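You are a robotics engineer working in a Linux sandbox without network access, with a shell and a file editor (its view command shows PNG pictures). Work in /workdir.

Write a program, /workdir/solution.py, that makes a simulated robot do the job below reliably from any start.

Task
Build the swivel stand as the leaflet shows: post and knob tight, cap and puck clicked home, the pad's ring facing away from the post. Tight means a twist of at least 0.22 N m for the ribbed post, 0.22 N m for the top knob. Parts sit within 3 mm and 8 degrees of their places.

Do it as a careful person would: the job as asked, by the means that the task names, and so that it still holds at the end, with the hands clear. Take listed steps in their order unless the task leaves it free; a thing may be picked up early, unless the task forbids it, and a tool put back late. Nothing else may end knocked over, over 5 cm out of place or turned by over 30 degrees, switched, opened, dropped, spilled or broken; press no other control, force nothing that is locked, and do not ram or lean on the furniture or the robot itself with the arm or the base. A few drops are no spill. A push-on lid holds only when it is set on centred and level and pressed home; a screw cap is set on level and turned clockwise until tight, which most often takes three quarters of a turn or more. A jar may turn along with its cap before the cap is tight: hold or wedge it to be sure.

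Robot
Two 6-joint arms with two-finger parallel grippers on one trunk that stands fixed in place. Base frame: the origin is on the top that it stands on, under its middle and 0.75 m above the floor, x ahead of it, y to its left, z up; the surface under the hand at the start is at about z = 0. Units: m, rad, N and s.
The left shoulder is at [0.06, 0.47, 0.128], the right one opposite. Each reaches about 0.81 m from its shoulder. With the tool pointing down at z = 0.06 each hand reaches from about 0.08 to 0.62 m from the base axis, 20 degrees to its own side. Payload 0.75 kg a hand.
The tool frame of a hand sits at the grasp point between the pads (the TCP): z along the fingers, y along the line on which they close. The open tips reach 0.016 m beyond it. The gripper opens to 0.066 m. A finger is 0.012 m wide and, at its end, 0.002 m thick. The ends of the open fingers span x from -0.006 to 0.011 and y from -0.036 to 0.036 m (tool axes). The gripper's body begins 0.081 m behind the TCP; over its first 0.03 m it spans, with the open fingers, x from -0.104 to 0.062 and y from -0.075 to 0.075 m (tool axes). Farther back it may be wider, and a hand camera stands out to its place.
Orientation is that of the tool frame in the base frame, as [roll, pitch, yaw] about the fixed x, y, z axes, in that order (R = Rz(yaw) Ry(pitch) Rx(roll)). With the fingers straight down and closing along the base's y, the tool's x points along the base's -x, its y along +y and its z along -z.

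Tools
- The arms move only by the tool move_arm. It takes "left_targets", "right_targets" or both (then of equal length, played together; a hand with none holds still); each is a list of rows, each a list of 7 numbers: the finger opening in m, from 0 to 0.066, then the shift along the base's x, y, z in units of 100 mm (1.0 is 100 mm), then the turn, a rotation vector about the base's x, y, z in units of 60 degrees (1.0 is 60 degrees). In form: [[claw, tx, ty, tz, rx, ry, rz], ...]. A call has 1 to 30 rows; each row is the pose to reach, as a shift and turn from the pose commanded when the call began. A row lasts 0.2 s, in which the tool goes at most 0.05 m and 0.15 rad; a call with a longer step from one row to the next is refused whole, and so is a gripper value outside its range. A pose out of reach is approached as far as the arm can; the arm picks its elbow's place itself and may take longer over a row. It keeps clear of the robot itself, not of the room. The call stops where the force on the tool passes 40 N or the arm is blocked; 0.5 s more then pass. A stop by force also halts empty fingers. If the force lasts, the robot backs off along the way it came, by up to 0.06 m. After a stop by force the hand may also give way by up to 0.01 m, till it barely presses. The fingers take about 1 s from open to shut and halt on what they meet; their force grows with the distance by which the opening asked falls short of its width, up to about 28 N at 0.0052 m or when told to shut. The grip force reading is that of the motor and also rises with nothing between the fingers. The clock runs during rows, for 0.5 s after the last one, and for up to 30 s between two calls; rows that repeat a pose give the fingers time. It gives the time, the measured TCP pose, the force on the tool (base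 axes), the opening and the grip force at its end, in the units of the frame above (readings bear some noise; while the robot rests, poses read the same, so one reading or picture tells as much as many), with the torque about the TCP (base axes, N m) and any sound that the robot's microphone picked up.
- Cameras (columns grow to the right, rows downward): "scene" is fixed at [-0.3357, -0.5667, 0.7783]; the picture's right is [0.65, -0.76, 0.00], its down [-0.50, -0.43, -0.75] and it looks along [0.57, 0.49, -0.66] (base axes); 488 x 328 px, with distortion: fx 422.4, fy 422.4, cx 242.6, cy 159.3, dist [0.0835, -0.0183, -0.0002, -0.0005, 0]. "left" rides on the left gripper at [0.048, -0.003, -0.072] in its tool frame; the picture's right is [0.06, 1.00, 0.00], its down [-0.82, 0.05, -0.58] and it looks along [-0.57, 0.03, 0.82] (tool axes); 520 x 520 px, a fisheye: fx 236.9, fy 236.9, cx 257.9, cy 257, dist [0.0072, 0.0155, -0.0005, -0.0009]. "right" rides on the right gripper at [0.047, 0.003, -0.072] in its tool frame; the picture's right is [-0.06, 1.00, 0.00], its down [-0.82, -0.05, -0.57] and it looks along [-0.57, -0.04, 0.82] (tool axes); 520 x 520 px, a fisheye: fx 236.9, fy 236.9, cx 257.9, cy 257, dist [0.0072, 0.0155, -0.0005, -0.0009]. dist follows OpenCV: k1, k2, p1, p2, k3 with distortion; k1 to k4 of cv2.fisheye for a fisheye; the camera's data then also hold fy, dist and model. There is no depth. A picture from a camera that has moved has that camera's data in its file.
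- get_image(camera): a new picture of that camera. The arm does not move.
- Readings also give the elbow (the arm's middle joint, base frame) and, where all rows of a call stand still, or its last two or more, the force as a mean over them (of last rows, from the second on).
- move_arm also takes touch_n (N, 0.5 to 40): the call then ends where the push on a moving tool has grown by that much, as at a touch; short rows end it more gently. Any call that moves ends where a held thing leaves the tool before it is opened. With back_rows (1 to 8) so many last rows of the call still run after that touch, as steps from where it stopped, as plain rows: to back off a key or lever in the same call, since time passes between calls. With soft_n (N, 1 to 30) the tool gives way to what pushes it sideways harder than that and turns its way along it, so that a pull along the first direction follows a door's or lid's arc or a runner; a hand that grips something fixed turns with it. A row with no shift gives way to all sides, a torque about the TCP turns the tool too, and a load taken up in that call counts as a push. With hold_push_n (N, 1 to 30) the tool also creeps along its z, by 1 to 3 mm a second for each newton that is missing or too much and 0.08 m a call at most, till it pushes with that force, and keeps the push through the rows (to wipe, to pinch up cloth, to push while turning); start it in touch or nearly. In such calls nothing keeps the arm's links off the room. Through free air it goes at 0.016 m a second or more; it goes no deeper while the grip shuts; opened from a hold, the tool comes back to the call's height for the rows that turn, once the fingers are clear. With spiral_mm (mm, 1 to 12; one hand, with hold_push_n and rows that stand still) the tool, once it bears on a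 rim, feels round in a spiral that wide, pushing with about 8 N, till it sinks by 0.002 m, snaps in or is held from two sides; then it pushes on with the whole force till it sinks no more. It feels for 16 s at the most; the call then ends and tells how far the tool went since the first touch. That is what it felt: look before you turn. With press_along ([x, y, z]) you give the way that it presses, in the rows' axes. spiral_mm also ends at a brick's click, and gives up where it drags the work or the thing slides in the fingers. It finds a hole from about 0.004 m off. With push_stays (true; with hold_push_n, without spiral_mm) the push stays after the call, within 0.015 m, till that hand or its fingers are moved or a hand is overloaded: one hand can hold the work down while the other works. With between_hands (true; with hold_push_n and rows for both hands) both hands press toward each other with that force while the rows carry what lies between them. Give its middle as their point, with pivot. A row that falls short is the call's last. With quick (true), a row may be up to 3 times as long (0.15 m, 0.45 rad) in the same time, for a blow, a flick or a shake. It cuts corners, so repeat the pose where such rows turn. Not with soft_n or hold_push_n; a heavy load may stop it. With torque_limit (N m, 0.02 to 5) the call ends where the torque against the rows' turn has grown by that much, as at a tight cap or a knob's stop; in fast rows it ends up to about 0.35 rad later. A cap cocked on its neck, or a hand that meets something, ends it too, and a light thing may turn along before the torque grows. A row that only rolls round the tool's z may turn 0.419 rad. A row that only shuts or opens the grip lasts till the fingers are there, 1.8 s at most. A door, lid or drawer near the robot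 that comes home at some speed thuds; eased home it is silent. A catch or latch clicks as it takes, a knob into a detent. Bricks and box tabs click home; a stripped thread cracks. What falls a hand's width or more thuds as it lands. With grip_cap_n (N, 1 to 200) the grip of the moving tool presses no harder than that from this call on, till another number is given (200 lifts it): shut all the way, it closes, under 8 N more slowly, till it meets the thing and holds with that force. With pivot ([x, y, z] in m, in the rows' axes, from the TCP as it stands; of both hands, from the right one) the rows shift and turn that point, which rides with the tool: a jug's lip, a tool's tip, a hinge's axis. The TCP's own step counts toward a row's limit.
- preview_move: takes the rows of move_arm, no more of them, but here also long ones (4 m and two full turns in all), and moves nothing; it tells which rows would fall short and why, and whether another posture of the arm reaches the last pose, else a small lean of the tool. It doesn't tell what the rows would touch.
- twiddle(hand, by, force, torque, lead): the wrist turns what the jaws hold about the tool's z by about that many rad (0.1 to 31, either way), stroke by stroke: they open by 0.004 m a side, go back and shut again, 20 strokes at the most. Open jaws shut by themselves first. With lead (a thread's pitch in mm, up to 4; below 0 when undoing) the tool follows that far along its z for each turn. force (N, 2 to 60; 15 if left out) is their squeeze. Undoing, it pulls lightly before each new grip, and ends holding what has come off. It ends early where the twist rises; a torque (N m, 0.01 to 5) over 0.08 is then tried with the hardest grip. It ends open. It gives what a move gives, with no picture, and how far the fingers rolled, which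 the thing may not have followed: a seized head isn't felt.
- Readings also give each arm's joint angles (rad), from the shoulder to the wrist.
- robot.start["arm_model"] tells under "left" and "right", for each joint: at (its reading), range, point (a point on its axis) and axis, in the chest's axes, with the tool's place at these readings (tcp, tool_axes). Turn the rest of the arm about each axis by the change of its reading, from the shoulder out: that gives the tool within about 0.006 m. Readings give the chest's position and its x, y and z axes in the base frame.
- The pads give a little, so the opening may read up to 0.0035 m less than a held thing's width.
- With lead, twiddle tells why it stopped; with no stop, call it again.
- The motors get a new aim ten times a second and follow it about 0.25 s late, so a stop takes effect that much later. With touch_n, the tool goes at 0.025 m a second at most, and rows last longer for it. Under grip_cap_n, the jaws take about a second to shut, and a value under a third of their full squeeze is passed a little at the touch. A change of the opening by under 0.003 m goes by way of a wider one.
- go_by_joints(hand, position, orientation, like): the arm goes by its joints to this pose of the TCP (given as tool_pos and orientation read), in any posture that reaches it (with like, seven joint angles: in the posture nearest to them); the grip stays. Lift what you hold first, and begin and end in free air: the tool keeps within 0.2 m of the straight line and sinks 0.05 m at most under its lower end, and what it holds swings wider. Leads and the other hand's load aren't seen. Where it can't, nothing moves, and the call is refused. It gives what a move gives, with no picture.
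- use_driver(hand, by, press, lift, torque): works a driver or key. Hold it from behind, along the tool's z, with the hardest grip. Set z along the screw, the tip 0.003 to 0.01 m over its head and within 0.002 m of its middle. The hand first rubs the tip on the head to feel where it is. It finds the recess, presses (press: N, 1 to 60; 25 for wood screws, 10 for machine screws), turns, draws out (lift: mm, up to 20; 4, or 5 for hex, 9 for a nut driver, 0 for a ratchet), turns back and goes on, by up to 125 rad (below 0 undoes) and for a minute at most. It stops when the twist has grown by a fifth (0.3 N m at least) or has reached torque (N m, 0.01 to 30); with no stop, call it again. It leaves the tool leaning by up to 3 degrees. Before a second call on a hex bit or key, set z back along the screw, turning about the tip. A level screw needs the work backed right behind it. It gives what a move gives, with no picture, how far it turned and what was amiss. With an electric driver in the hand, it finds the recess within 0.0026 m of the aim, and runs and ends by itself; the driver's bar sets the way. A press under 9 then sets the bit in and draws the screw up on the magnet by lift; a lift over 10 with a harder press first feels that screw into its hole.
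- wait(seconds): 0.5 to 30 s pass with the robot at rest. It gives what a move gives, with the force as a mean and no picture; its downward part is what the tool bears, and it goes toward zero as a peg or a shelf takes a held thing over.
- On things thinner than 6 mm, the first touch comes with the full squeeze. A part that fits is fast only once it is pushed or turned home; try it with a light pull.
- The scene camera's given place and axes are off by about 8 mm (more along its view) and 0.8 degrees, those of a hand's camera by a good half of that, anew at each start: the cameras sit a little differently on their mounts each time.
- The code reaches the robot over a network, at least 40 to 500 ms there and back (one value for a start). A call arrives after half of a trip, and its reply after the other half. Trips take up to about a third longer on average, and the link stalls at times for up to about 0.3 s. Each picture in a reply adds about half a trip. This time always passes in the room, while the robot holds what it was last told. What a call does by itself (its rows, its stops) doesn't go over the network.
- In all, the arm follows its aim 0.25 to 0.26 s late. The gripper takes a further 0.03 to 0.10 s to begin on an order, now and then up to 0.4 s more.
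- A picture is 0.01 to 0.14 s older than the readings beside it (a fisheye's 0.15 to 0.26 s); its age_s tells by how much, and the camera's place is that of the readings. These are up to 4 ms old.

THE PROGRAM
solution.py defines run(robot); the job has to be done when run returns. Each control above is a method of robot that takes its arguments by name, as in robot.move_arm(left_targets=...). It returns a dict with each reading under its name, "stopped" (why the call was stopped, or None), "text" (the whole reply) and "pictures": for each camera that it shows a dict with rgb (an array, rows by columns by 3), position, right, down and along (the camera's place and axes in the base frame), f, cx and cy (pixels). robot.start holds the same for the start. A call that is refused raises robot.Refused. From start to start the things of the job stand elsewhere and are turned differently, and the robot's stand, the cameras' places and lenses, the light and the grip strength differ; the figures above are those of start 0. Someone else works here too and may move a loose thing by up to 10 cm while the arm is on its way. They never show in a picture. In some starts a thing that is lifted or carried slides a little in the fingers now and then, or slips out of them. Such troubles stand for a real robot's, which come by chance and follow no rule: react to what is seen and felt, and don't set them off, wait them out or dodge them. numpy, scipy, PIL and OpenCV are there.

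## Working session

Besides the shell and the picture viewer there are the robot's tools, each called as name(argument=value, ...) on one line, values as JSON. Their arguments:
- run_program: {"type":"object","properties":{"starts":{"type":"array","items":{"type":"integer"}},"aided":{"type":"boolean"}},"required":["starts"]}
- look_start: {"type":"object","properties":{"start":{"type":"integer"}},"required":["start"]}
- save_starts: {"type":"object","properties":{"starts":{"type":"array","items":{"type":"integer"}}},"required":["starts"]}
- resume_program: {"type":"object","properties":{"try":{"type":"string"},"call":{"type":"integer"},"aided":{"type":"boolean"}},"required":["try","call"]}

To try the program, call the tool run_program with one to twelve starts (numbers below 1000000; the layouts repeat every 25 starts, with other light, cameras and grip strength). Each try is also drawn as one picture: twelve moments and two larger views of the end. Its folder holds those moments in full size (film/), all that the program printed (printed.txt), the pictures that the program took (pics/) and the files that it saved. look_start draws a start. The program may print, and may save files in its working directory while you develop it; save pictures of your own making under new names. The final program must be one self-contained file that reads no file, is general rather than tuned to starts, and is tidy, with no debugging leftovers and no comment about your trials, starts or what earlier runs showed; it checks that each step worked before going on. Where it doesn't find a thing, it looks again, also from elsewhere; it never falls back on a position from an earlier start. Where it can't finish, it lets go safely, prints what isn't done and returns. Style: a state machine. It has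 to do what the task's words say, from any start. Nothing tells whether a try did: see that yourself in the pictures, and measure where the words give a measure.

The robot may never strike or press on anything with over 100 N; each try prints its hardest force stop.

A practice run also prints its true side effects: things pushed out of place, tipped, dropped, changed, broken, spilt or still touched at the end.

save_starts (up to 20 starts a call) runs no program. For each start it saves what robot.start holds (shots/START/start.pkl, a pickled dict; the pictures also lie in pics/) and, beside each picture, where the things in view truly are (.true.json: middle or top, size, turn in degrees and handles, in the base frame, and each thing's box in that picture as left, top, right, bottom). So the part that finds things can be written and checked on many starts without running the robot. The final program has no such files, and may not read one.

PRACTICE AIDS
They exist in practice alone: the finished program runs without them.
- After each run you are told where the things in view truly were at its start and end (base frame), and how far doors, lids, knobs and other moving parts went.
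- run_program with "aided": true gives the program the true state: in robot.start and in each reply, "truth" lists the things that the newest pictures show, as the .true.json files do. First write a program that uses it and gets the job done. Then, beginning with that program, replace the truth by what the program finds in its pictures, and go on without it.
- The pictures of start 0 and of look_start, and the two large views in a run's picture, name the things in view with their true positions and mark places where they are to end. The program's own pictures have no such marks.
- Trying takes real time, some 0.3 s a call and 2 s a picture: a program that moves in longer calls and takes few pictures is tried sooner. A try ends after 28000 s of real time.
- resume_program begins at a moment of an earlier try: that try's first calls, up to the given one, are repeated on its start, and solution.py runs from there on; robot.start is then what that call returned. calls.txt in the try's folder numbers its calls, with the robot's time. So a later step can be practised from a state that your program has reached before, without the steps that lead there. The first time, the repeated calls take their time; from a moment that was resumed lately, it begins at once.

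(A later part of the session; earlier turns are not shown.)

```bash
cd /workdir && cat src/h_task.py
```

```text
# ---------------------------------------------------------------- handling parts

PARK = (0.33, 0.47, 0.24, 0)
VIEWS = ((0.20, 0.10, 0.21, -80), (0.31, 0.04, 0.2, -50), (0.42, 0.13, 0.21, 0, 8), (0.45, 0.28, 0.21, -60),
         (0.47, 0.42, 0.21, 10, 8), (0.30, 0.42, 0.21, 60), (0.33, 0.22, 0.22, 0), (0.19, 0.19, 0.2, -50, -8))
HOVER, CRUISE, DAB, SHALLOW = 15 * MM, 0.1, 4 * MM, 5 * MM
TIGHT, LONGEST_THREAD = 0.33, 50
PLAY = {"collar": spread(0.4, 2.5, 0.5, 0.7), "cradle": spread(0.4, 0, 0.5, 1.2),
        "link": spread(0.4, 2, 0.5, 1.5), "socket": spread(0.4, 2, 0.5, 1.5)}
HAND_SOLIDS = [box((98, 80), 0, -160, -76, DARK, at=(-32, 0)), box((30, 45), 0, -76, -20, DARK),
               box((50, 50), 0, -250, -160, DARK)]
ROLLING_HAND = [disc(136, -160, -76, DARK)]


@dataclass
class Move:
    """A part, the arm that takes it with the tool's pose on it, where it lay and where it may end."""
    body: Body
    arm: Arm
    grip: Grip
    tool: np.ndarray
    origin: np.ndarray
    goals: list
    step: Step = None
    seat: np.ndarray = None
    eyes: tuple = ()
    tries: int = 0
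    sounds_before: int = 0
    slipped: bool = False

    def held_well(self):
        """Whether the part still lies in the fingers as it should for being fitted."""
        error = twist_between(inverse(self.tool), self.body.local)
        if self.step.fixing == "screws":
            return norm(error[3:5]) < 3.5 * DEG and norm(error[:2]) < 3 * MM
        fingers_too_low = self.step.entries[0] * MM < SHALLOW and error[2] < -2.5 * MM
        return norm(error[3:5]) < 13 * DEG and not fingers_too_low


def collar_headings(place):
    """The collar's turns at which the right arm reaches the parts that go onto it."""
    away = place - SHOULDER["right"]
    return np.arctan2(away[1], away[0]) - np.array([90, 75]) * DEG


def top_of(body):
    return apply(body.T, body.corners)[:, 2].max()


class Fitter:
    """What the two hands can do with the parts."""

    def __init__(self, robot):
        self.steps, self.sounds, self.clues = leaflet_steps(), [], []
        self.arms = [Arm(robot, hand, self.sounds) for hand in HANDS]
        self.world = World(self.arms)

    def part(self, kind):
        return next((body for body in self.world.bodies if body.kind == kind), None)

    def held(self, arm):
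        return next((body for body in self.world.bodies if body.parent is arm), None)

    def others(self, body):
        return self.world.without([body])

    def mate(self, arm):
        return self.arms[arm is self.arms[0]]

    def grips(self, body):
        if has_toppled(body.T):
            return [toppled_grip(body)]
        carried = [other.kind for other in self.world.group(body) if other is not body]
        return next(([grip] for kind, grip in STAND_GRIPS.items() if kind in carried), GRIPS[body.kind])

    def locate(self, bodies, photos, least):
        """Seek the bodies in the photos; tells whether any was found."""
        world, known = self.world, self.world.without(self.world.missed())
        found = Search(known, photos).find([world.lumped(body) for body in bodies], least)
        for k, T in found.items():
            if clearance(apply(T, surface_points(bodies[k].solids)), known) > -8 * MM or bodies[k].kind in SCENERY:
                world.put(bodies[k], None, T, spread(4, 4))
        return not all(body.missed for body in bodies)

    def photograph(self, arm):
        photo, mate = arm.photograph(), self.mate(arm)
        for points in [HAND_BODY] + [finger_points(FINGER_BODY, mate.width, side) for side in (1, -1)]:
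            photo.blank_out(apply(mate.T, points))
        return photo

    def look(self, *arms, **hints):
        """Take a photo with each arm, and seek in them whatever is missed; gives each body's agreement."""
        world, photos = self.world, [self.photograph(arm) for arm in arms]
        seen = world.absorb(photos, **hints)
        self.clues = self.clues[-2:] + photos if world.missed() else []
        if self.clues and self.locate(world.missed(), self.clues, 0.68):
            return world.absorb(photos, **hints)
        return seen

    def jog_stand(self):
        """Allow for what a touch may have done to the stand."""
        self.world.loosen(self.part("plate"), spread(0.5, 0.5))
        for step in self.steps:
            if step.done:
                play = PLAY.get(step.kind, spread(0.4, 0, 0.5, 0.4))
                self.world.rattle(step.body, step.nearest_seat(step.body.local), play)

    def stow_pad(self, pad):
        """Take the pad to be in its holder; that is looked at before it is gripped."""
        holder = self.part("holder")
        self.world.put(pad, holder, PAD_IN_HOLDER.nearest_seat(inverse(holder.T) @ pad.T), spread(1, 1, 0.3, 1.5))

    def has_clicked(self, move):
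        return self.sounds[move.sounds_before:][-1:] == ["snap"]

    def route(self, arm, goal, opening):
        load, points, floor = self.held(arm), hand_points(max(arm.width, opening or 0)), CRUISE
        if load:
            points = np.vstack([points, apply(load.local, surface_points(self.world.lumped(load).solids))])
            floor = max([top_of(self.world.lumped(body)) + PASSING for body in self.world.missed()], default=0)
        return find_route(arm, goal, points, self.others(load) + [Body("hand", HAND_SOLIDS, self.mate(arm).T)], floor)

    def travel(self, arm, goal, opening=None):
        if not arm.anchored:
            arm.anchor()
        path = self.route(arm, goal, opening)
        if path is None:
            raise Setback(f"the {arm.hand} arm finds no free way")
        arm.opening, arm.hover = arm.opening if opening is None else opening, 0.0
        arm.follow(path, pace=0.6 if self.held(arm) else 1.0)
        arm.hover = goal[2, 3]

    def watch(self, arm, place, across, hands):
        """Take the arm's camera to where it sees the place from the side; tells whether it got there."""
        view = viewpoint(arm, place, across, hands, self.others(self.held(self.mate(arm))))
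        if view is None or not self.route(arm, view, OPEN):
            return False
        self.travel(arm, view, OPEN)
        note("   watch", (apply(view, arm.mount[:3, 3]) - place) * 1e3, arm.q)  # DEV
        return True

    def side_photos(self, arm, body, across=(0, 0, 0)):
        """A photo of the body from the side, or none if the arm can't get there."""
        if not self.watch(arm, body.T[:3, 3], across, [Body("hand", HAND_SOLIDS, self.mate(arm).T)]):
            return []
        self.look(arm)
        photo = self.photograph(arm)
        self.park(arm)
        return [photo]

    def withdraw(self, arm):
        """Rise straight to the height at which the hand arrived."""
        arm.go(shifted(arm.T, max(arm.hover - arm.T[2, 3], HOVER) * UP), pace=0.5)

    def get_clear(self, arm):
        """After a setback: note a lost part, open the fingers unless they hold one, and rise."""
        load = self.held(arm)
        arm.press(0)
        if load and arm.width < 0.75 * arm.load_width:
            (self.stow_pad if load.kind == "pad" else self.world.lose)(load)
        if not arm.opening and not self.held(arm):
            arm.open_to(arm.width + 12 * MM)
        if arm.T[2, 3] < (arm.hover or 0.19) - 8 * MM:
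            self.withdraw(arm)

    def park(self, arm):
        home = hand_pose(arm.hand, *PARK)
        if norm(arm.T[:3, 3] - home[:3, 3]) > 0.04:
            self.travel(arm, home)

    def goals(self, step):
        seat = self.part(step.carrier).T @ pose(np.array(step.seat) * MM)
        turns = collar_headings(seat[:3, 3]) - yaw_of(seat) if step.kind == "collar" else np.array(step.turns) * DEG
        return [seat @ pose(R=rz(a)) for a in turns]

    def rise(self, step):
        """How far above its seat a part arrives: clear of its carrier, and of the knob beside it."""
        carrier, knob = self.part(step.carrier), self.part("knob")
        tops = [top_of(body) for body in (carrier, knob) if body is carrier or body.parent and body is not step.body]
        return max(max(tops) - apply(carrier.T, np.array(step.seat) * MM)[2], step.entries[0] * MM) + HOVER

    def stand_goals(self, site):
        plate, collar = self.part("plate"), self.part("collar")
        if not collar.rests_on(plate):
            return upright_at([site])
        return [pose(site, rz(a + yaw_of(plate.T) - yaw_of(collar.T))) for a in collar_headings(site)]

    def plan_move(self, body, goals, step=None):
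        """The best arm and grip for taking the body to one of the goals, or None."""
        screw, rise = bool(step) and step.fixing == "screws", self.rise(step) if step else HOVER
        obstacles, best, least = self.others(body), None, np.inf
        beside = obstacles + [other for other in self.world.group(body) if other.kind not in (body.kind, "post", "knob")]
        for lean, grip, arm in itertools.product((0,) if screw else LEANS, self.grips(body), self.arms):
            if abs(lean) > grip.most_lean or step and not grip.fits or least < 0.06 * abs(lean) + 0.3:
                continue
            wide, narrow, known = hand_points(grip.opening), hand_points((grip.width + 8) * MM), {}
            for heading in grip.headings:
                tool = grip.tool(heading, lean, screw)
                cost = pose_cost(arm, body.T @ tool, 0.04, wide, beside) + 0.06 * abs(lean)
                for goal in goals if cost < least else ():
                    key = ((goal @ tool).round(3) + 0.0).tobytes()
                    if key not in known:
                        known[key] = pose_cost(arm, shifted(goal @ tool, 3 * MM * UP), rise, narrow, obstacles)
                    if cost + known[key] < least:
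                        best, least = Move(body, arm, grip, tool, body.T, goals, step), cost + known[key]
        return best

    def grasp(self, move):
        arm, body, grip, tool = move.arm, move.body, move.grip, move.tool
        self.park(self.mate(arm))
        rise = top_of(self.world.lumped(body)) - apply(body.T, np.array(grip.tips) * MM)[2] + HOVER
        if body.parent:
            rise = max(rise, top_of(body.parent) - body.T[2, 3] + HOVER)
        self.travel(arm, shifted(body.T @ tool, rise * UP), grip.opening)
        self.world.loosen(body, spread(2, 2))
        seen = self.look(arm)[body] > SEEN
        if not seen and not body.parent:
            self.world.lose(body)
        moved = twist_between(move.origin, body.T)
        if not seen or norm(moved[:3]) > 0.012 or norm(moved[3:]) > 25 * DEG:
            raise Setback(f"the {body.kind} is not where it was")
        arm.settle(shifted(body.T @ tool, rise * UP), PINCH, 5 * MM, 10 * MM)
        arm.approach(body.T @ tool, PINCH, 8 * MM)
        arm.line_up(body.T @ tool, PINCH, 1.2 * MM)
        arm.swing_to(PINCH, apply(body.T @ tool, PINCH)[2])
        arm.open_to(0)
        note("pick", body.kind, arm.hand, "lean", 180 - tilt_of(arm.T) / DEG, "width", arm.width, "off", twist_between(inverse(tool), inverse(arm.T) @ body.T) * 1e3)  # DEV
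        if abs(arm.width - grip.width * MM) > 4.5 * MM:
            raise Setback(f"the fingers missed the {body.kind}")

    def lift(self, move):
        arm, body = move.arm, move.body
        local, wanted, tips = inverse(arm.T) @ body.T, inverse(move.tool), np.array(move.grip.tips) * MM
        between_pads = shifted(wanted, (apply(local, tips) - apply(wanted, tips)) * [1, 0, 1])
        self.world.put(body, arm, between_pads, spread(1, 2, 0.7, 1.5))
        arm.load_width = arm.width
        self.withdraw(arm)
        seen = self.look(arm)
        note("   in hand", seen.get(body), twist_between(wanted, body.local) * 1e3)  # DEV
        if seen[body] < 0.25:
            raise Setback(f"the {body.kind} is not seen in the fingers")

    def best_goal(self, arm, body, goals, rise):
        points, obstacles = hand_points(arm.width + 8 * MM), self.others(body)
        costs = [pose_cost(arm, shifted(goal @ inverse(body.local), 5 * MM * UP), rise - 5 * MM, points, obstacles, 0) for goal in goals]
        if not np.isfinite(min(costs)):
            raise Setback(f"the {body.kind} can't be brought to its place as it is held")
        return goals[np.argmin(costs)]

    def release(self, arm, body, parent, local):
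        arm.open_to(arm.width + 12 * MM)
        self.world.put(body, parent, local, spread(0.7, 2, 1, 1) if parent else spread(2, 3))
        arm.hover = arm.T[2, 3] + top_of(self.world.lumped(body)) + HOVER - apply(arm.T, FINGER_BODY)[:, 2].min()
        self.jog_stand()
        self.withdraw(arm)

    def set_down(self, arm, body, goals):
        goal = self.best_goal(arm, body, goals, HOVER)
        self.travel(arm, shifted(goal @ inverse(body.local), 0.02 * UP))
        self.world.loosen(body, 2 * SLIP)
        self.look(arm)
        arm.go(shifted(goal @ inverse(body.local), -2.5 * MM * UP), pace=0.25, free=False)
        arm.press(0)
        self.release(arm, body, None, shifted(goal, (body.T - goal)[:3, 3] * [1, 1, 0]))
        if is_tilted(goal):
            self.world.lose(body)  # It goes on to tip or roll.
        self.look(arm)

    def tool_at(self, move, height):
        """The tool's pose when the held part is that far above its seat."""
        return shifted(self.part(move.step.carrier).T @ move.seat @ inverse(move.body.local), height * UP)

    def offset(self, move):
        return (move.body.T - self.part(move.step.carrier).T @ move.seat)[:3, 3]

    def bring(self, move):
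        """Take the part above its seat, and the other hand to where it can watch from the side."""
        arm, step, mate = move.arm, move.step, self.mate(move.arm)
        rise = self.rise(step)
        goal = self.best_goal(arm, move.body, self.goals(step), rise)
        move.seat = inverse(self.part(step.carrier).T) @ goal
        hands = [Body("hand", HAND_SOLIDS, self.tool_at(move, height)) for height in (0, rise)]
        if step.fixing == "screws":
            hands.append(Body("hand", ROLLING_HAND, hands[0].T))
        if clearance(apply(mate.T, HAND_BODY), hands) < 0.025:
            self.park(mate)
        self.travel(arm, self.tool_at(move, rise))
        move.eyes, place = (arm,), goal[:3, 3] + step.entries[-1] * MM * UP
        # A hand's own camera tells least along the tool's x; past the pad it sees nothing of the seat.
        for across in (3 * hands[0].T[:3, :2] if step.kind == "pad" else hands[0].T[:3, :1]).T:
            slip = 2.5 if len(move.eyes) == 1 else 0
            if self.watch(mate, place, across, hands):
                move.eyes = (arm, mate)
            self.observe(move, slip, doubted=move.body)

    def observe(self, move, slip, doubted=None):
        """Look at the held part and its carrier, and make sure that it can still go on."""
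        body, carrier = move.body, self.part(move.step.carrier)
        self.jog_stand()
        self.world.loosen(body, slip * SLIP)
        seen = self.look(*move.eyes, doubted=doubted)
        note("      look", seen[body], seen[carrier], self.offset(move) * 1e3, truth_offset(body, carrier))  # DEV
        if seen[carrier] < 0.2 or norm(self.offset(move)[:2]) > 0.015:
            raise Setback(f"the {carrier.kind} is not where it was")
        if seen[body] < 0.2 or not move.held_well():
            raise Setback(f"the {body.kind} has shifted in the fingers")
        self.best_goal(move.arm, body, [carrier.T @ move.seat], self.offset(move)[2] + HOVER)

    @staticmethod
    def coax(arm):
        """Push and wriggle, so that a bevel that rests on a rim slides in."""
        arm.press(11)
        for twist in (0.1, -0.2, 0.1):
            arm.roll_to(arm.roll + twist)
        arm.press(4)

    def find_entry(self, move, entry, within):
        """Dab the part down, round about where its way in should be, until it sinks below that height."""
        arm, body = move.arm, move.body
        arm.approach(self.tool_at(move, entry), body.local[:3, 3], min(7 * MM, self.offset(move)[2] - entry))
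        arm.line_up(self.tool_at(move, entry), body.local[:3, 3], 3 * within)
        self.observe(move, 0.5)
        for attempt in range(10):
            foot, aside = body.local[:3, 3], 0.45 * MM * np.sqrt(max(0, attempt - 1)) * rz(2.4 * attempt)[:, 0]
            aim = shifted(self.tool_at(move, entry), aside)
            arm.line_up(aim, foot, within)
            arm.swing_down(foot, apply(aim, foot)[2] + 1.5 * MM)
            before = self.offset(move)  # DEV
            arm.swing_on(foot, apply(aim, foot)[2] - DAB)
            note("   peck", before * 1e3, self.offset(move) * 1e3, "entry", entry * 1e3, "F", arm.reply[arm.hand + "_force"])  # DEV
            if entry < SHALLOW and self.offset(move)[2] > entry - DAB / 2 and norm(self.offset(move)[:2]) < 1.5 * MM:
                self.coax(arm)
                note("   coax", self.offset(move) * 1e3)  # DEV
            self.observe(move, 0.7, doubted=body if attempt else None)
            if self.offset(move)[2] < entry - DAB / 2 or self.has_clicked(move):
                return
        raise Setback(f"the {move.step.name} does not go on")

    def insert(self, move):
        arm, body, step = move.arm, move.body, move.step
        arm.settle(self.tool_at(move, self.offset(move)[2]), body.local[:3, 3], 4 * MM, 10 * MM)
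        for entry in step.entries:
            self.find_entry(move, entry * MM, (0.4 if entry == step.entries[-1] or step.frail else 1.2) * MM)
        if step.frail:
            arm.swing_on(body.local[:3, 3], body.T[2, 3] - self.offset(move)[2] + 2.5 * MM)
            self.observe(move, 1)
        elif step.entries[-1] * MM > SHALLOW:
            arm.go(self.tool_at(move, -3 * MM), pace=0.2, free=False)
        note("   down", self.offset(move) * 1e3, "F", arm.reply[arm.hand + "_force"])  # DEV
        if step.fixing == "rests" and self.offset(move)[2] > max(6, step.entries[-1] / 2) * MM:
            raise Setback(f"the {step.name} sticks on its way down")

    def free_rolls(self, arm, body):
        """The least and the most that the wrist can roll to where it is."""
        points, obstacles, ends = np.vstack([HAND_BODY]), self.others(body), []
        for way in (-1, 1):
            angle = arm.roll
            while way * angle < 2.6 and clearance(apply(arm.T @ pose(R=rz(angle + way * 0.1 - arm.roll)), points), obstacles) > 0.01:
                angle += way * 0.1
            ends.append(angle)
        return ends

    def stroke(self, arm, last, running):
        """Roll clockwise under a light push; tells whether the twist grew to tight over the running ones.
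        For the last twist a harder push keeps the stand from turning along."""
        arm.press(9)
        while arm.roll < last - 0.01:
            free, torque = np.median(running), arm.roll_to(min(arm.roll + 0.375, last))
            note("      roll", arm.roll, torque, arm.T[:3, 3] * 1e3, arm.reply[arm.hand + "_force"], true_of("plate", 0)[2], true_of("collar", 0)[2])  # DEV
            running.append(min(torque, 0.15))
            if torque > free + 0.15:
                arm.press(21)
                torques = [torque]
                while len(torques) < 12 and arm.roll < last + 0.2 and torques[-1] > free + 0.1:
                    torques.append(arm.roll_to(arm.roll + 0.05))
                    if len(torques) > 3 and np.mean(torques[-3:]) > free + TIGHT:
                        note("      twist", torques, true_of("plate", 0)[2], arm.reply[arm.hand + "_force"])  # DEV
                        return True
                note("      twist", torques, true_of("plate", 0)[2], arm.reply[arm.hand + "_force"])  # DEV
        return False

    def screw(self, move):
        """Turn the part down its thread, stroke by stroke, until it is tight."""
        arm, body, carrier = move.arm, move.body, self.part(move.step.carrier)
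        world, plate, running = self.world, self.part("plate"), [0.1]
        first, last = self.free_rolls(arm, body)
        above = arm.T[2, 3] - body.T[2, 3]
        for _ in range(int(LONGEST_THREAD / max(last - first, 1)) + 2):
            height = arm.T[2, 3] - above - (carrier.T @ move.seat)[2, 3]
            world.put(body, carrier, shifted(move.seat, height * UP), spread(0.3, 0, 1))
            before, tight = arm.T, self.stroke(arm, last, running)
            arm.press(0)
            moved = (arm.T - before)[:3, 3]
            plate.local, body.local = shifted(plate.local, moved * [1, 1, 0]), shifted(body.local, moved * UP)
            world.loosen(plate, spread(2, 3))
            note("   stroke", height * 1e3, moved * 1e3, true_of(body.kind, 0))  # DEV
            if tight:
                return
            arm.open_to(arm.width + 12 * MM)
            arm.roll_to(first)
            if not self.look(*move.eyes)[plate] > SEEN:
                raise Setback("the stand has moved")
            upright = rz(yaw_of(arm.T[:3, :3] @ DOWN)) @ DOWN
            arm.settle(pose(body.T[:3, 3] + above * UP, upright), np.zeros(3), 0.8 * MM, 1.5 * MM)
            arm.open_to(0)
        raise Setback(f"the {body.kind} does not come tight")
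```

```bash
cd /workdir && cat tmp/sol_drop.py; echo -------; cat tmp/m4.py; echo ------; cat tmp/sol_dev.py; echo -----; cat dev.py
```

```text
import sys; sys.path.insert(0,'/workdir')
import dev
from dev import *
T0=time.time(); COUNT=[0]; plain=dev.note; ST=int(os.getcwd().split('start')[1]) if 'start' in os.getcwd() else 0; rng=np.random.default_rng(ST); LIMIT=80
class Enough(Exception): pass
def counted(*a):
    plain(*a); COUNT[0]+=a[0]=='SETBACK'
    if time.time()-T0>LIMIT*60: raise Enough
dev.note=counted
def let_slip(arm,why):
    arm.open_to(arm.width+9*MM); arm.opening=0.0 if False else arm.opening; arm.load_width=1
    raise Setback('EMULATED '+why)
class Drops(Job):
    "drops one part after another, and rights it"
    queue=(); tries=0
    def plan(s):
        s.site=np.array([.21,-.01,0]); s.steps[0].setbacks=0; W=s.world; s.tries+=1; checkpoint(s,'plan')
        if s.tries>12:
            note('GIVEN UP',[b.kind for b in W.bodies if b.missed or has_toppled(b.T)]); W.bodies=[b for b in W.bodies if not b.missed]
            for b in W.bodies: b.skip=has_toppled(b.T); b.dropped=False
        if W.missed(): return s.search
        if W.dropped(): return s.inspect
        if s.overview: return s.tell_ring
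        for b in W.bodies:
            if has_toppled(b.T) and not getattr(b,'skip',0):
                s.move=s.plan_righting(b) or s.plan_aside(b); note('RIGHTING',b.kind,bool(s.move))
                return s.take if s.move else s.plan
        s.tries=0; s.queue=s.queue or list(rng.permutation(list(TOPPLED))); b=s.part(s.queue.pop())
        if not b or getattr(b,'skip',0): return s.plan
        a=rng.choice([0,50,70,70])*DEG
        s.move=next(filter(None,(s.plan_move(b,[tipped(b.solids,T,-a) for T in pl]) for pl in s.free_places(b,s.arms,b.T))),None)
        return s.drop if s.move else s.plan
    def drop(s):
        s.take(); m=s.move; h=rng.uniform(.025,.1); goal=s.best_goal(m.arm,m.body,m.goals,HOVER)
        s.travel(m.arm,shifted(goal@inverse(m.body.local),h*UP)); let_slip(m.arm,f'{m.body.kind} h {h:.2f} tilt {tilt_of(goal)/DEG:.0f} at {goal[:2,3]*1e3}')
    def finish(s):
        s.tries=99; return s.plan
class Slips(Job):
    "the whole job, with parts let go on the way"
    when=None
    def lift(s,m):
        s.when=None; super().lift(m)
        if rng.uniform()<.3 and m.step: s.when=rng.choice(['carry','hover','entry','entry'] if m.body.kind!='pad' else ['entry'])
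    def travel(s,arm,goal,opening=None):
        if s.when=='carry' and s.held(arm):
            s.when=None; path=s.route(arm,goal,opening); arm.follow(path[:int(len(path)*rng.uniform(.2,.7))+1],pace=.6); let_slip(arm,'carry '+s.move.body.kind)
        super().travel(arm,goal,opening)
    def observe(s,m,slip,doubted=None):
        super().observe(m,slip,doubted)
        if s.when=='hover' or s.when=='entry' and slip==.5:
            w,s.when=s.when,None; let_slip(m.arm,f'{w} {m.body.kind}')
for c in (Drops,Slips): c.__module__='dev'; setattr(dev,c.__name__,c)
def run(robot):
    robot=Rec(robot); ROBOT[:]=[robot]; J=(Drops if ST%3==0 else Slips)(robot)
    try: J.work(J.survey)
    except Enough: print('enough',J.step and J.step.name)
    print('next',J.step and J.step.name,'sounds',''.join(s[0] for s in J.sounds),'setbacks',COUNT[0],'min',round((time.time()-T0)/60))
-------
import sys; sys.path.insert(0,'/workdir/tmp')
import mock2,sol_drop,dev
from mock2 import *
sol_drop.checkpoint=lambda *a: None; sol_drop.note=lambda *a: None
class A(getattr(sol_drop,sys.argv[1]),MJ):
    def look(s,*a,**k):
        for b in s.world.missed():
            if b.dropped and 20*DEG<tilt_of(b.T)<80*DEG: b.local=tipped(b.solids,b.T,tilt_of(b.T)-TOPPLED[b.kind][0][0]*DEG)
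        return super().look(*a,**k)
mock2.MJ=A
try: from_ck(first_ck('runs/023_start101'))
except AssertionError as e: print(' '.join(e.args[0])[:900])
------
import sys; sys.path.insert(0,'/workdir')
import dev
from dev import *
T0=time.time(); COUNT=[0]; plain=dev.note
class Enough(Exception): pass
def counted(*a):
    plain(*a); COUNT[0]+=a[0]=='SETBACK'
    if COUNT[0]>9 or time.time()-T0>100*60: raise Enough
dev.note=counted
def run(robot):
    robot=Rec(robot); ROBOT[:]=[robot]; J=Job(robot)
    try: J.work(J.survey)
    except Enough: print('enough',J.step and J.step.name)
    print('next',J.step and J.step.name,'sounds',''.join(s[0] for s in J.sounds),'setbacks',COUNT[0],'min',round((time.time()-T0)/60))
-----
import glob,pickle,sys,time
for f in sorted(glob.glob('/workdir/src/*.py')): exec(compile(open(f).read(),f,'exec'))
np.set_printoptions(precision=2,suppress=True,linewidth=200)
def readpose(r,h): return pose(r[h+'_tool_pos'],Rotation.from_euler('xyz',r[h+'_orientation']).as_matrix())
def campose(p): 
    U,_,V=np.linalg.svd(np.stack([p['right'],p['down'],p['along']],1)); return pose(p['position'],U@V)
def sheet(ims,cols,path='/workdir/tmp/a.png'):
    ims=list(ims)
    while len(ims)%cols: ims.append(np.zeros_like(ims[0]))
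    cv2.imwrite(path,np.vstack([np.hstack(ims[i:i+cols]) for i in range(0,len(ims),cols)]))
def overlay(rgb,lens,cam,E,k=2,gamma=0.6):
    im=cv2.resize((255*(rgb[...,::-1]/255.)**gamma).astype(np.uint8),None,fx=k,fy=k,interpolation=cv2.INTER_CUBIC)
    for b,e in E.items():
        u=lens.project(apply(inverse(cam)@b.T,e.points)); r=e.errors(cam,b.T)
        for (x,y),v in zip((u+.5)*k-.5,r): cv2.circle(im,(int(x*16),int(y*16)),16,(0,255,0) if abs(v)<.6 else (0,255,255) if abs(v)<1.2 else (0,0,255),-1,cv2.LINE_AA,4)
    return im
def crop_overlay(rgb,lens,cam,E,b,n=400,pad=12):
    u=lens.project(apply(inverse(cam)@b.T,E[b].points)) if len(E[b].points) else lens.project(apply(inverse(cam)@b.T,np.zeros((1,3))))
    c=(u.max(0)+u.min(0))/2; h=(u.max(0)-u.min(0)).max()/2+pad; k=n/2/h
    M=np.array([[k,0,n/2-k*c[0]],[0,k,n/2-k*c[1]]])
    im=cv2.warpAffine((255*(rgb[...,::-1]/255.)**.6).astype(np.uint8),M,(n,n),flags=cv2.INTER_CUBIC)
    for bb,e in E.items():
        u=lens.project(apply(inverse(cam)@bb.T,e.points)); r=e.errors(cam,bb.T)
        for (x,y),v in zip(u*k+M[:,2],r): cv2.circle(im,(int(x*16),int(y*16)),18,(0,255,0) if abs(v)<.6 else (0,255,255) if abs(v)<1.2 else (0,0,255),-1,cv2.LINE_AA,4)
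    return im[::-1,::-1].copy()
MOVES=[]
def trace_move(arm,start,goal,heading,run,free):
    MOVES.append(dict(h=arm.hand,start=start,goal=goal,heading=heading,run=run,free=free,q=arm.q,aim=arm.aim.copy(),bias=arm.bias.copy(),slack=arm.slack.copy(),F=np.r_[arm.reply[arm.hand+'_force'],arm.reply[arm.hand+'_torque']],t=arm.reply['clock']))
class Rec:
    "records every call, so that a try can be replayed offline"
    def __init__(s,robot,n=0):
        s.r=robot; s.start=robot.start; s.Refused=robot.Refused; s.n=n; s.f=open('rec.pkl','wb'); s.truth=robot.start.get('truth'); s.dump('start',{},robot.start)
    def dump(s,name,kw,r):
        r=dict(r); r['pictures']={c:{**p,'rgb':cv2.imencode('.png',p['rgb'])[1]} for c,p in (r.get('pictures') or {}).items()}
        pickle.dump((s.n,name,kw,r),s.f); s.f.flush()
    def __getattr__(s,name):
        if name.startswith('_') or name in('r',): raise AttributeError(name)
        def call(**kw):
            r=getattr(s.r,name)(**kw); s.n+=1; s.dump(name,kw,r)
            if r.get('truth'): s.truth=r['truth']
            for line in r['text'].split('\n'):
                if name!='get_image' and not re.match(r'(clock|left_|right_|chest|stops so far|(left|right) joints allow)',line): note('      TEXT',line[:200])
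            return r
        return call
    def __getstate__(s): return {'n':s.n}
    def __setstate__(s,d): s.__dict__.update(d)
def load_rec(d):
    f=open(d+'/rec.pkl','rb'); out=[]
    while True:
        try: out.append(pickle.load(f))
        except Exception: return out
def decoded(r):
    r=dict(r); r['pictures']={c:{**p,'rgb':cv2.imdecode(p['rgb'],1)} for c,p in r['pictures'].items()}; return r
class Replay:
    Refused=KeyError
    def __init__(s,d,n=None):
        s.L=load_rec(d); s.start=decoded(s.L[0][3]); s.n0=s.L[0][0]; s.n=s.n0 if n is None else n
    def __getattr__(s,name):
        if name.startswith('_') or name=='L': raise AttributeError(name)
        def call(**kw):
            s.n+=1; n,nm,k,r=s.L[s.n-s.n0]; assert nm==name,(n,nm,name); return decoded(r)
        return call
def trace_photo(*a): pass
NAMES={'round base plate':'plate','steel slug':'slug','base cover':'cover','silver trim ring':'trim','white glide ring':'glide','two armed collar':'collar','pinned link':'link','pad socket':'socket','ring marked pad':'pad','watch cradle':'cradle','ribbed post':'post','top knob':'knob','red pin cap':'cap','white watch puck':'puck'}
def truth_bodies(T):
    B=[]
    for t in T:
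        if t['name'] not in NAMES: continue
        k=NAMES[t['name']]; R=rz(t['yaw']*DEG); B.append(Body(k,SHAPES[k],pose(np.r_[t['centre'][:2],t['foot_top_z'][0]]+R[:,0]*{'collar':-0.0155,'link':0.0445}.get(k,0),R)))
    return B
def survey_of(d,n=16):
    R=Replay(d); A={h:Arm(R,h) for h in HANDS}; P=[]
    for k,name,kw,r in R.L:
        if name=='get_image' and len(P)<n: R.n=k-1; P.append(A[kw['camera']].photograph())
    import json
    return World(list(A.values())),P,truth_bodies(json.load(open(f'/workdir/shots/{int(d.split("start")[-1])%25}/pics/000_scene.true.json'))['things'])
import os,re
LOG=None
def note(*a):
    global LOG
    if LOG is None: LOG=open('notes.txt','w') if '/runs/' in os.getcwd() else sys.stdout
    print(f'[{ROBOT[0].n if ROBOT else ""}]',*[round(float(x),3) if isinstance(x,float) else x for x in a],file=LOG,flush=True)
ROBOT=[]
def trace_photo(views,ag):
    if ROBOT and '/runs/' in os.getcwd():
        for i,(photo,edges) in enumerate(views.items()):
            with open('looks.pkl','ab') as f: pickle.dump((ROBOT[0].n-len(views)+1+i,photo.camera,[(b.kind,b.T,isinstance(b.parent,Arm),e.points.astype('f'),e.errors(photo.camera,b.T).astype('f'),ag.get(b)) for b,e in edges.items()]),f)
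def true_of(kind,near):
    T=[t for t in (ROBOT[0].truth or []) if NAMES.get(t['name'])==kind]
    if T:
        t=min(T,key=lambda t:norm(np.array(t['centre'])-near)); return t['centre'],t['foot_top_z'],t['yaw'],t['tilt']
    return (None,)*4
def checkpoint(obj,tag):
    if obj.overview: return
    pickle.dump(obj,open(f'ck_{ROBOT[0].n}.pkl','wb')); note('CHECKPOINT',tag)
def upgrade(J,d):
    if not hasattr(J,'sounds'): J.sounds=['snap']*sum(s.done and s.fixing=='clicks' for s in J.steps); J.overview=[]
    for a in J.arms:
        a.sounds=J.sounds
        if not hasattr(a,'lens'):
            a.lens=Lens(pickle.load(open(f'/workdir/runs/{d}/rec.pkl','rb'))[3]['pictures'][a.hand]); a.view=free_view(a.lens,a.mount,OPEN,(520,520))
def restore(robot,d,n):
    obj=pickle.load(open(f'/workdir/runs/{d}/ck_{n}.pkl','rb')); robot=Rec(robot,n); ROBOT[:]=[robot]
    for a in obj.arms: a.robot=robot
    upgrade(obj,d)
    return obj
def show_looks(d,ns,cols=3,n=520,crop=None,dots=True):
    R={k:r for k,name,kw,r in load_rec(d) if name=='get_image'}; L={}; f=open(d+'/looks.pkl','rb')
    while True:
        try: x=pickle.load(f); L[x[0]]=x
        except Exception: break
    ims=[]
    for k in ns:
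        k=max(j for j in R if j<=k); p=list(decoded(R[k])['pictures'].values())[0]; lens=Lens(p); cx,cy,h=crop or (260,260,260); s=n/2/h; M=np.array([[-s,0,n/2+s*cx],[0,-s,n/2+s*cy]])
        im=cv2.warpAffine((255*(p['rgb'][...,::-1]/255.)**.65).astype(np.uint8),M,(n,n),flags=cv2.INTER_CUBIC)
        if k in L and dots:
            for kind,T,held,pts,err,ag in L[k][2]:
                for (x,y),v in zip(lens.project(apply(inverse(L[k][1])@T,pts))*-s+M[:,2],err): cv2.circle(im,(int(x*16),int(y*16)),13,(0,255,0) if abs(v)<.6 else (0,255,255) if abs(v)<1.2 else (0,0,255),-1,cv2.LINE_AA,4)
        cv2.putText(im,str(k),(3,18),0,.6,(0,255,255),1); ims.append(im)
    sheet(ims,cols)

def truth_offset(body,other=None):
    def err(body):
        B=[b for b in truth_bodies(ROBOT[0].truth or []) if b.kind==body.kind]
        return (body.T-min(B,key=lambda b:norm(b.T[:3,3]-body.T[:3,3])).T)[:3,3] if B else np.nan*UP
    return 'err '+str(((err(body)-(err(other) if other else 0))*1e3).round(1))+f' tilt {tilt_of(body.T)/DEG:.1f}/{true_of(body.kind,body.T[:3,3])[3]}'
def resumed(robot,d,n):
    J=restore(robot,d,n)
    for old,new in zip(J.steps,leaflet_steps()):
        for k in ('seat','entries','turns','fixing','carrier','frail'): setattr(old,k,getattr(new,k))
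    for b in J.world.bodies: b.solids=SHAPES[b.kind]
    return J
def joint_margin(hand,T):
    q=joints_for(hand,T); return min((q-JOINT_MIN).min(),(JOINT_MAX-q).min())
def standing(T): return pose(T[:3,3]*[1,1,0],rz(yaw_of(T)))
```

```bash
cd /workdir && cat src/g_plan.py; cat tmp/mock2.py
```

```text
# ---------------------------------------------------------------- the leaflet's steps

ANY_TURN = tuple(range(0, 360, 15))
LEANS = (0, 10, -10, 20, -20, 30, -30, 40, -40)


@dataclass(frozen=True)
class Grip:
    """How a part is held: the finger tips' place on it and its width there (mm), and the hand's headings.
    Some grips will only do for carrying it, not for fitting it. Axes tell which way is up on a toppled part."""
    tips: tuple
    width: float
    headings: tuple = ANY_TURN
    most_lean: float = 40
    fits: bool = True
    axes: np.ndarray = None

    @property
    def opening(self):
        return min(OPEN, (self.width + 20) * MM)

    def tool(self, heading, lean, screw=False):
        """The tool's pose in the part's frame; what is to be screwed is held on the wrist's axis."""
        rise = 5 * (np.cos(lean * DEG) + abs(np.sin(lean * DEG)))
        pinch = pose(rise * MM * UP, rz(heading * DEG) @ ry(-lean * DEG) @ DOWN)
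        return pose(np.array(self.tips) * MM, self.axes) @ pinch @ pose((0 if screw else -3 * MM, 0, -11 * MM))


GRIPS = {
    "plate": [Grip((0, 0, 26), 21.5)], "slug": [Grip((0, 0, 6.5), 27)], "cover": [Grip((0, 0, 27), 40, most_lean=30)],
    "trim": [Grip((0, 0, 2), 41)], "post": [Grip((0, 0, 20), 38)], "glide": [Grip((0, 0, 2), 38)],
    "knob": [Grip((0, 0, 4), 37.5)], "cradle": [Grip((0, 0, 16), 35.5)], "puck": [Grip((0, 0, 5.5), 27.5)],
    "cap": [Grip((0, 0, 2.5), 17.5)], "pad": [Grip((0, 0, 103), 7.5, (0, 180))],
    "socket": [Grip((0, 0, 22), 20, (0, 180)), Grip((0, 0, 22), 31.5, (90, 270))],
    "link": [Grip((0, 0, 4), 21, (0, 180))] + [Grip((x, 0, 4), 17, (0, 180), fits=False) for x in (-45, -72)],
    "collar": [Grip((0, 0, 6), 47, (5, 95, 185, 275)), Grip((*ROUND_PIN, 2), 21.5, (50, 230), fits=False),
               Grip((*SQUARE_PIN, 2), 21.5, (140, 320), fits=False)],
}
# The stand is carried by the topmost thing that is fixed to its plate, once the named part is on.
STAND_GRIPS = {"knob": Grip((0, 0, 127), 37.5), "post": Grip((0, 0, 123), 6.5), "cover": Grip((0, 0, 49), 6.5)}


def hinge_of(T):
    """The axis, of a part's own, about which it has tilted."""
    lean = cross(T[2, :3], UP)
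    return unit(lean) if norm(lean) > 0.1 else np.array([0.0, 1.0, 0.0])


def toppled_grip(body):
    """A grip along the hinge, far enough from the end on which the part stands before or after it is tipped."""
    solid, up, hinge = body.solids[0], body.T[2, :3], hinge_of(body.T)
    middle, top = (solid.low + solid.high) / 2 / MM, body.corners[:, 2].max() / MM
    pinch = min(middle, top - 9) if up[2] < -0.5 else max(middle, 9)
    return Grip(pinch * UP - 7 * up, 2 * norm(solid.half * hinge[:2]) / MM, (0, 180), fits=False,
                axes=np.c_[cross(hinge, up), hinge, up])


def tipped(solids, T, angle):
    """The pose T of a part on the table, tilted back about its hinge."""
    return shifted(on_table(solids, T[:3, :3] @ turn(-angle * hinge_of(T))), place_of(solids, T))


@dataclass(eq=False)
class Step:
    """A part goes onto its carrier from above. Sizes in mm: its seat there, and the heights above the seat
    at which it has to find its way onto a pin or into a hole. A frail carrier must not be pushed on."""
    name: str
    kind: str
    carrier: str
    seat: tuple
    entries: tuple
    turns: tuple = ANY_TURN
    fixing: str = "rests"
    frail: bool = False
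    body: Body = None
    done: bool = False
    moves: int = 0
    setbacks: int = 0
    silent_presses: int = 0

    def nearest_seat(self, local):
        """The right pose on the carrier that is nearest to the given one."""
        yaws = [yaw_of(local)] if self.turns == ANY_TURN else np.array(self.turns) * DEG
        return pose(np.array(self.seat) * MM, rz(min(yaws, key=lambda yaw: abs(wrap(yaw - yaw_of(local))))))

    def sits(self, above=2.5):
        """Whether the part is square on its seat, or at most that many mm above it."""
        if not (self.body and self.body.parent and self.body.parent.kind == self.carrier):
            return False
        error = twist_between(self.nearest_seat(self.body.local), self.body.local)
        return norm(error[:2]) < 2.5 * MM and error[2] < above * MM and norm(error[3:]) < 7 * DEG


def leaflet_steps():
    return [Step(f"slug {k + 1}", "slug", "plate", (*at, 8), (4.5,)) for k, at in enumerate(POCKETS)] + [
        Step("cover", "cover", "plate", (0, 0, 5), (55, 24)),
        Step("trim ring", "trim", "plate", (0, 0, 39), (21, 6.5)),
        Step("post", "post", "plate", (0, 0, 47), (13,), fixing="screws"),
        Step("lower glide ring", "glide", "post", (0, 0, 40), (46, 32)),
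        Step("collar", "collar", "post", (0, 0, 48), (38, 24)),
        Step("upper glide ring", "glide", "post", (0, 0, 66), (20, 6)),
        Step("knob", "knob", "post", (0, 0, 73.7), (12.5,), fixing="screws"),
        Step("cradle", "cradle", "collar", (*ROUND_PIN, 10), (13,)),
        Step("link", "link", "collar", (*SQUARE_PIN, 10.3), (24, 15), turns=(0,)),
        Step("puck", "puck", "cradle", (0, 0, 21.5), (4,), fixing="clicks"),
        Step("cap", "cap", "collar", (*SQUARE_PIN, 26.3), (8,), fixing="clicks"),
        Step("socket", "socket", "link", (*LINK_PIN, 16), (11,), turns=(0, 180), frail=True),
        Step("pad", "pad", "socket", (0, 0, 14), (22, 12), turns=(0,), frail=True)]


PAD_IN_HOLDER = Step("pad", "pad", "holder", (0, 0, 7), (21,), turns=(0, 180))


# ---------------------------------------------------------------- keeping clear of things

WALL_X, WALL_Y = 0.705, 0.612
PASSING, CLOSE = 14 * MM, 2.5 * MM


def lattice(low, high, step):
    """Points on the surface of a box, from mm."""
    axes = [np.linspace(a, b, int(np.ceil((b - a) / step)) + 1) for a, b in zip(low, high)]
    points = np.array(list(itertools.product(*axes)))
    return points[(np.isclose(points, low) | np.isclose(points, high)).any(1)] * MM


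HAND_BODY = np.vstack([lattice((-45, -80, -125), (66, 80, -76), 23), lattice((30, -22, -76), (72, 22, -54), 22),
                       lattice((-107, -40, -100), (-45, 40, -78), 23), lattice((-130, -40, -160), (-45, 40, -108), 28),
                       lattice((-50, -50, -250), (50, 50, -150), 50)])
FINGER_BODY = np.array([(x, y, 16 - back) for back in (0, 5, 11, 18, 26, 36, 48, 62, 78)
                        for x in np.linspace(-1.5 - 0.37 * back, 9 + 0.22 * back, 3)
                        for y in (0, min(2.5 + 0.47 * back, 40))]) * MM


@lru_cache
def hand_points(opening):
    return np.vstack([HAND_BODY] + [finger_points(FINGER_BODY, opening, side) for side in (1, -1)])


def surface_points(solids):
    return np.vstack([s.points(np.c_[rim, np.full(len(rim), level), np.zeros(len(rim))])[0]
                      for s in solids for rim in [s.rim(0.012)] for level in (0, 1)])


def clearance(points, bodies, far=0.05):
    """The least distance from the points to the bodies, the walls, the mast and the arms' feet."""
    least = min(far, WALL_X - points[:, 0].max(), WALL_Y - points[:, 1].max())
    low, high = points.min(0) - far, points.max(0) + far
    for body in bodies + FURNITURE:
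        T = body.T
        box_corners = apply(T, body.corners)
        first, last = box_corners.min(0), box_corners.max(0)
        if (first < high).all() and (last > low).all():
            near = points[((points > first - far) & (points < last + far)).all(1)]
            for solid in body.solids:
                least = solid.distance(apply(inverse(T @ solid.frame), near)).min(initial=least)
    return least


FURNITURE = [Body("mast", [disc(56, 0, 30, DARK), disc(32, 0, 1000, DARK)], pose())] + [
    Body("foot", [box((102, 102), 75, 0, 20, DARK), disc(72, 0, 170, DARK)], pose(SHOULDER[hand] * [1, 1, 0])) for hand in HANDS]


def posture_margin(arm, q):
    """Below zero where a joint is beyond its limit or the upper arm leans back too near the wall."""
    corner = SHOULDER[arm.hand] + rz(SIDE[arm.hand] * q[0])[:, 0] * 0.3 * np.sin(q[1])
    return min((q - JOINT_MIN).min(), (JOINT_MAX - q).min(), 10 * (WALL_Y - 0.065 - corner[1]))


def pose_cost(arm, T, rise, points, obstacles, reserve=1.0):
    """How awkward it is to come down from that far above onto the pose T; infinite where it can't be done
    with some reach and room in reserve."""
    postures = [arm.joints(shifted(T, height * UP)) for height in (0, rise)]
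    margin = min(posture_margin(arm, q) for q in postures)
    if margin < 0.06 * min(reserve, 1):
        return np.inf
    swept = np.array([apply(T, points) + height * UP for height in np.arange(0, rise + 0.01, 0.015)])
    tips, rest = (clearance(np.vstack(swept[:, (points[:, 2] > -3 * MM) == tip]), obstacles, 0.02) for tip in (True, False))
    if min(tips, rest) < CLOSE * reserve or swept[..., 2].min() < 0:
        return np.inf
    return (0.25 * abs(postures[0][5]) + abs(postures[0][3]) + 6 * max(0, 0.35 - margin)
            + 120 * max(0, 0.01 - tips) + 1e4 * (0.02 - rest) ** 2)


def viewpoint(arm, place, across, hands, bodies):
    """A pose from which the arm's camera sees the place well against the table, looking square to the vector
    across and clear of the other hand at each of its stations; None if there is none."""
    spots = place + np.array(list(itertools.product((-15, 15), (-15, 15), (-10, 25)))) * MM
    ahead, points, best, least = place - SHOULDER[arm.hand], hand_points(OPEN), None, np.inf
    for distance, swing, slope in itertools.product(np.arange(0.15, 0.34, 0.03), range(-75, 76, 15), (20, 35)):
        facing = rz(np.arctan2(ahead[1], ahead[0]) + swing * DEG)
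        eye = place - distance * (facing @ ry(slope * DEG))[:, 0]
        cost = 20 * distance + 0.01 * (slope + abs(swing)) + (facing[:, 0] @ across) ** 2
        if cost < least:
            hidden = cast(bodies, eye, unit(spots - eye))[0] < norm(spots - eye) - 0.04
            cost += 3 * hidden.mean() + 1.5 * (1 - on_free_table(ground(pose(eye), unit(spots - eye), 0)).mean())
        for lean, roll in itertools.product((10, 25, 40), range(-90, 91, 30)) if cost < least else ():
            T = pose(eye, facing @ ry(-lean * DEG) @ DOWN @ rz(roll * DEG)) @ pose(-arm.mount[:3, 3])
            sights = unit(apply(inverse(T @ arm.mount), np.vstack([spots, place * [1, 1, 0]])))
            shown = sample(arm.view, arm.lens.project(sights), cv2.INTER_NEAREST) * (sights[:, 2] > 0.5)
            total = cost + 6 * (1 - shown.mean()) + 3 * (1 - sights[:, 2].mean())
            if shown.mean() > 0.7 and total < least and arm.joints(T)[0] < 1.6 and clearance(apply(T, points), hands) > 0.035:
                total += 0.5 * pose_cost(arm, shifted(T, -0.02 * UP), 0.06, points, bodies, 8)
                if total < least:
                    best, least = T, total
    return best


def hand_pose(hand, x, y, z, heading, lean=0):
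    """A pose of the left hand with the fingers down, or its mirror image for the right."""
    return pose((x, -SIDE[hand] * y, z), rz(-SIDE[hand] * heading * DEG) @ ry(-lean * DEG) @ DOWN)


def find_route(arm, goal, points, obstacles, floor):
    """Joint angles along a way to the goal on which the points of the hand stay clear, or None. Ways that
    cross the table above the height floor are preferred."""
    start, dice = arm.T, np.random.default_rng(0)
    wanted = min([PASSING] + [clearance(apply(T, points), obstacles) - MM for T in (start, goal)])
    least_margin = min(0, posture_margin(arm, arm.q))

    def raised(T, height):
        return shifted(T, max(0, height - T[2, 3]) * UP)

    def detour():
        share, bearing, reach = dice.uniform(), dice.uniform(0, 1.5), dice.uniform(0.28, 0.48)
        via = hand_pose(arm.hand, 0.06 + reach * np.cos(bearing), 0.47 - reach * np.sin(bearing), dice.uniform(0.08, 0.3), -bearing / DEG)
        roll = SIDE[arm.hand] * (share * arm.q[5] + (1 - share) * arm.joints(goal)[5])
        return [shifted(start, dice.choice([0, 0.04, 0.1]) * UP), via @ pose(R=rz(roll)),
                shifted(goal, dice.choice([0, 0.04, 0.1]) * UP), goal]

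    def length(way):
        places = np.array([T[:3, 3] for T in [start] + way])
        legs, too_low = np.diff(places, axis=0), np.minimum(places[1:, 2], places[:-1, 2]) < floor + hang
        return norm(legs).sum() + 0.05 * len(way) + (too_low & (norm(legs[:, :2]) > 0.03)).any()

    hang = start[2, 3] - apply(start, points)[:, 2].min()
    ways = [[raised(start, z), raised(goal, z), goal] for z in np.arange(min(start[2, 3], goal[2, 3]), 0.32, 0.02)]
    for way in sorted(ways + [detour() for _ in range(250)], key=length):
        path = [arm.q]
        for T in way:
            path += arm.line(path[-1], T)
        if min(posture_margin(arm, q) for q in path) >= least_margin:
            swept = np.vstack([apply(arm.true_pose(q), points) for q in path])
            if swept[:, 2].min() > min(0.008, apply(start, points)[:, 2].min() - MM) and clearance(swept, obstacles, PASSING) >= wanted:
                return path[1:]
    return None
import sys; sys.path.insert(0,'/workdir/tmp')
from mock import *
def from_ck(path,chaos=0,state='plan'):
    J=pickle.load(open(path,'rb')); upgrade(J,path.split('/')[-2]); J.__class__=MJ; st=int(path.split('start')[1].split('/')[0]); R=Mock(st%25,chaos); ROBOT[:]=[R]; R.job=J; J.log=[]; J.clues=[]
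    for old,new in zip(J.steps,leaflet_steps()):
        for k in ('seat','entries','turns','fixing','carrier','frail'): setattr(old,k,getattr(new,k))
    for b in J.world.bodies: b.solids=SHAPES[b.kind]
    for a in J.arms: a.robot=R; R.T[a.hand]=forward(a.hand,a.q); R.q[a.hand]=a.q; a.aim=a.q.copy(); a.bias[:]=0; a.slack=SLACK.copy(); R.w[a.hand]=a.width
    for k in os.environ.get('TIP','').split():
        b=J.part(k); t,sp=TOPPLED[k][R.rng.integers(len(TOPPLED[k]))]; b.local=shifted(on_table(b.solids,rz(R.rng.uniform(0,7))@ry(t*DEG)@rz(sp*DEG)),b.T[:3,3]); J.log.append(f'{k}={t}')
    def note(*a):
        if a[0]=='SETBACK' and J.log[-1:]!=['!'+str(a[1])[:45]]: J.log.append('!'+str(a[1])[:45])
        assert len(J.log)<120,J.log
    dev.note=note; dev.print=lambda *a: J.log.append(' '.join(map(str,a)))
    t=time.time(); J.work(getattr(J,state)); J.log.append("UNDONE "+J.step.name if J.step else "ok")
    print(st,f'cpu {time.time()-t:.0f} sim {R.clock:.0f}',J.site[:2],' '.join(J.log),flush=True); return J
def first_ck(d): return min(glob.glob(d+'/ck_*.pkl'),key=lambda f:int(f.split('ck_')[1][:-4]))
if __name__=='__main__':
    for p in sys.argv[1:]: from_ck(p if p.endswith('.pkl') else first_ck(p),int(os.environ.get('CHAOS',0)))
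```

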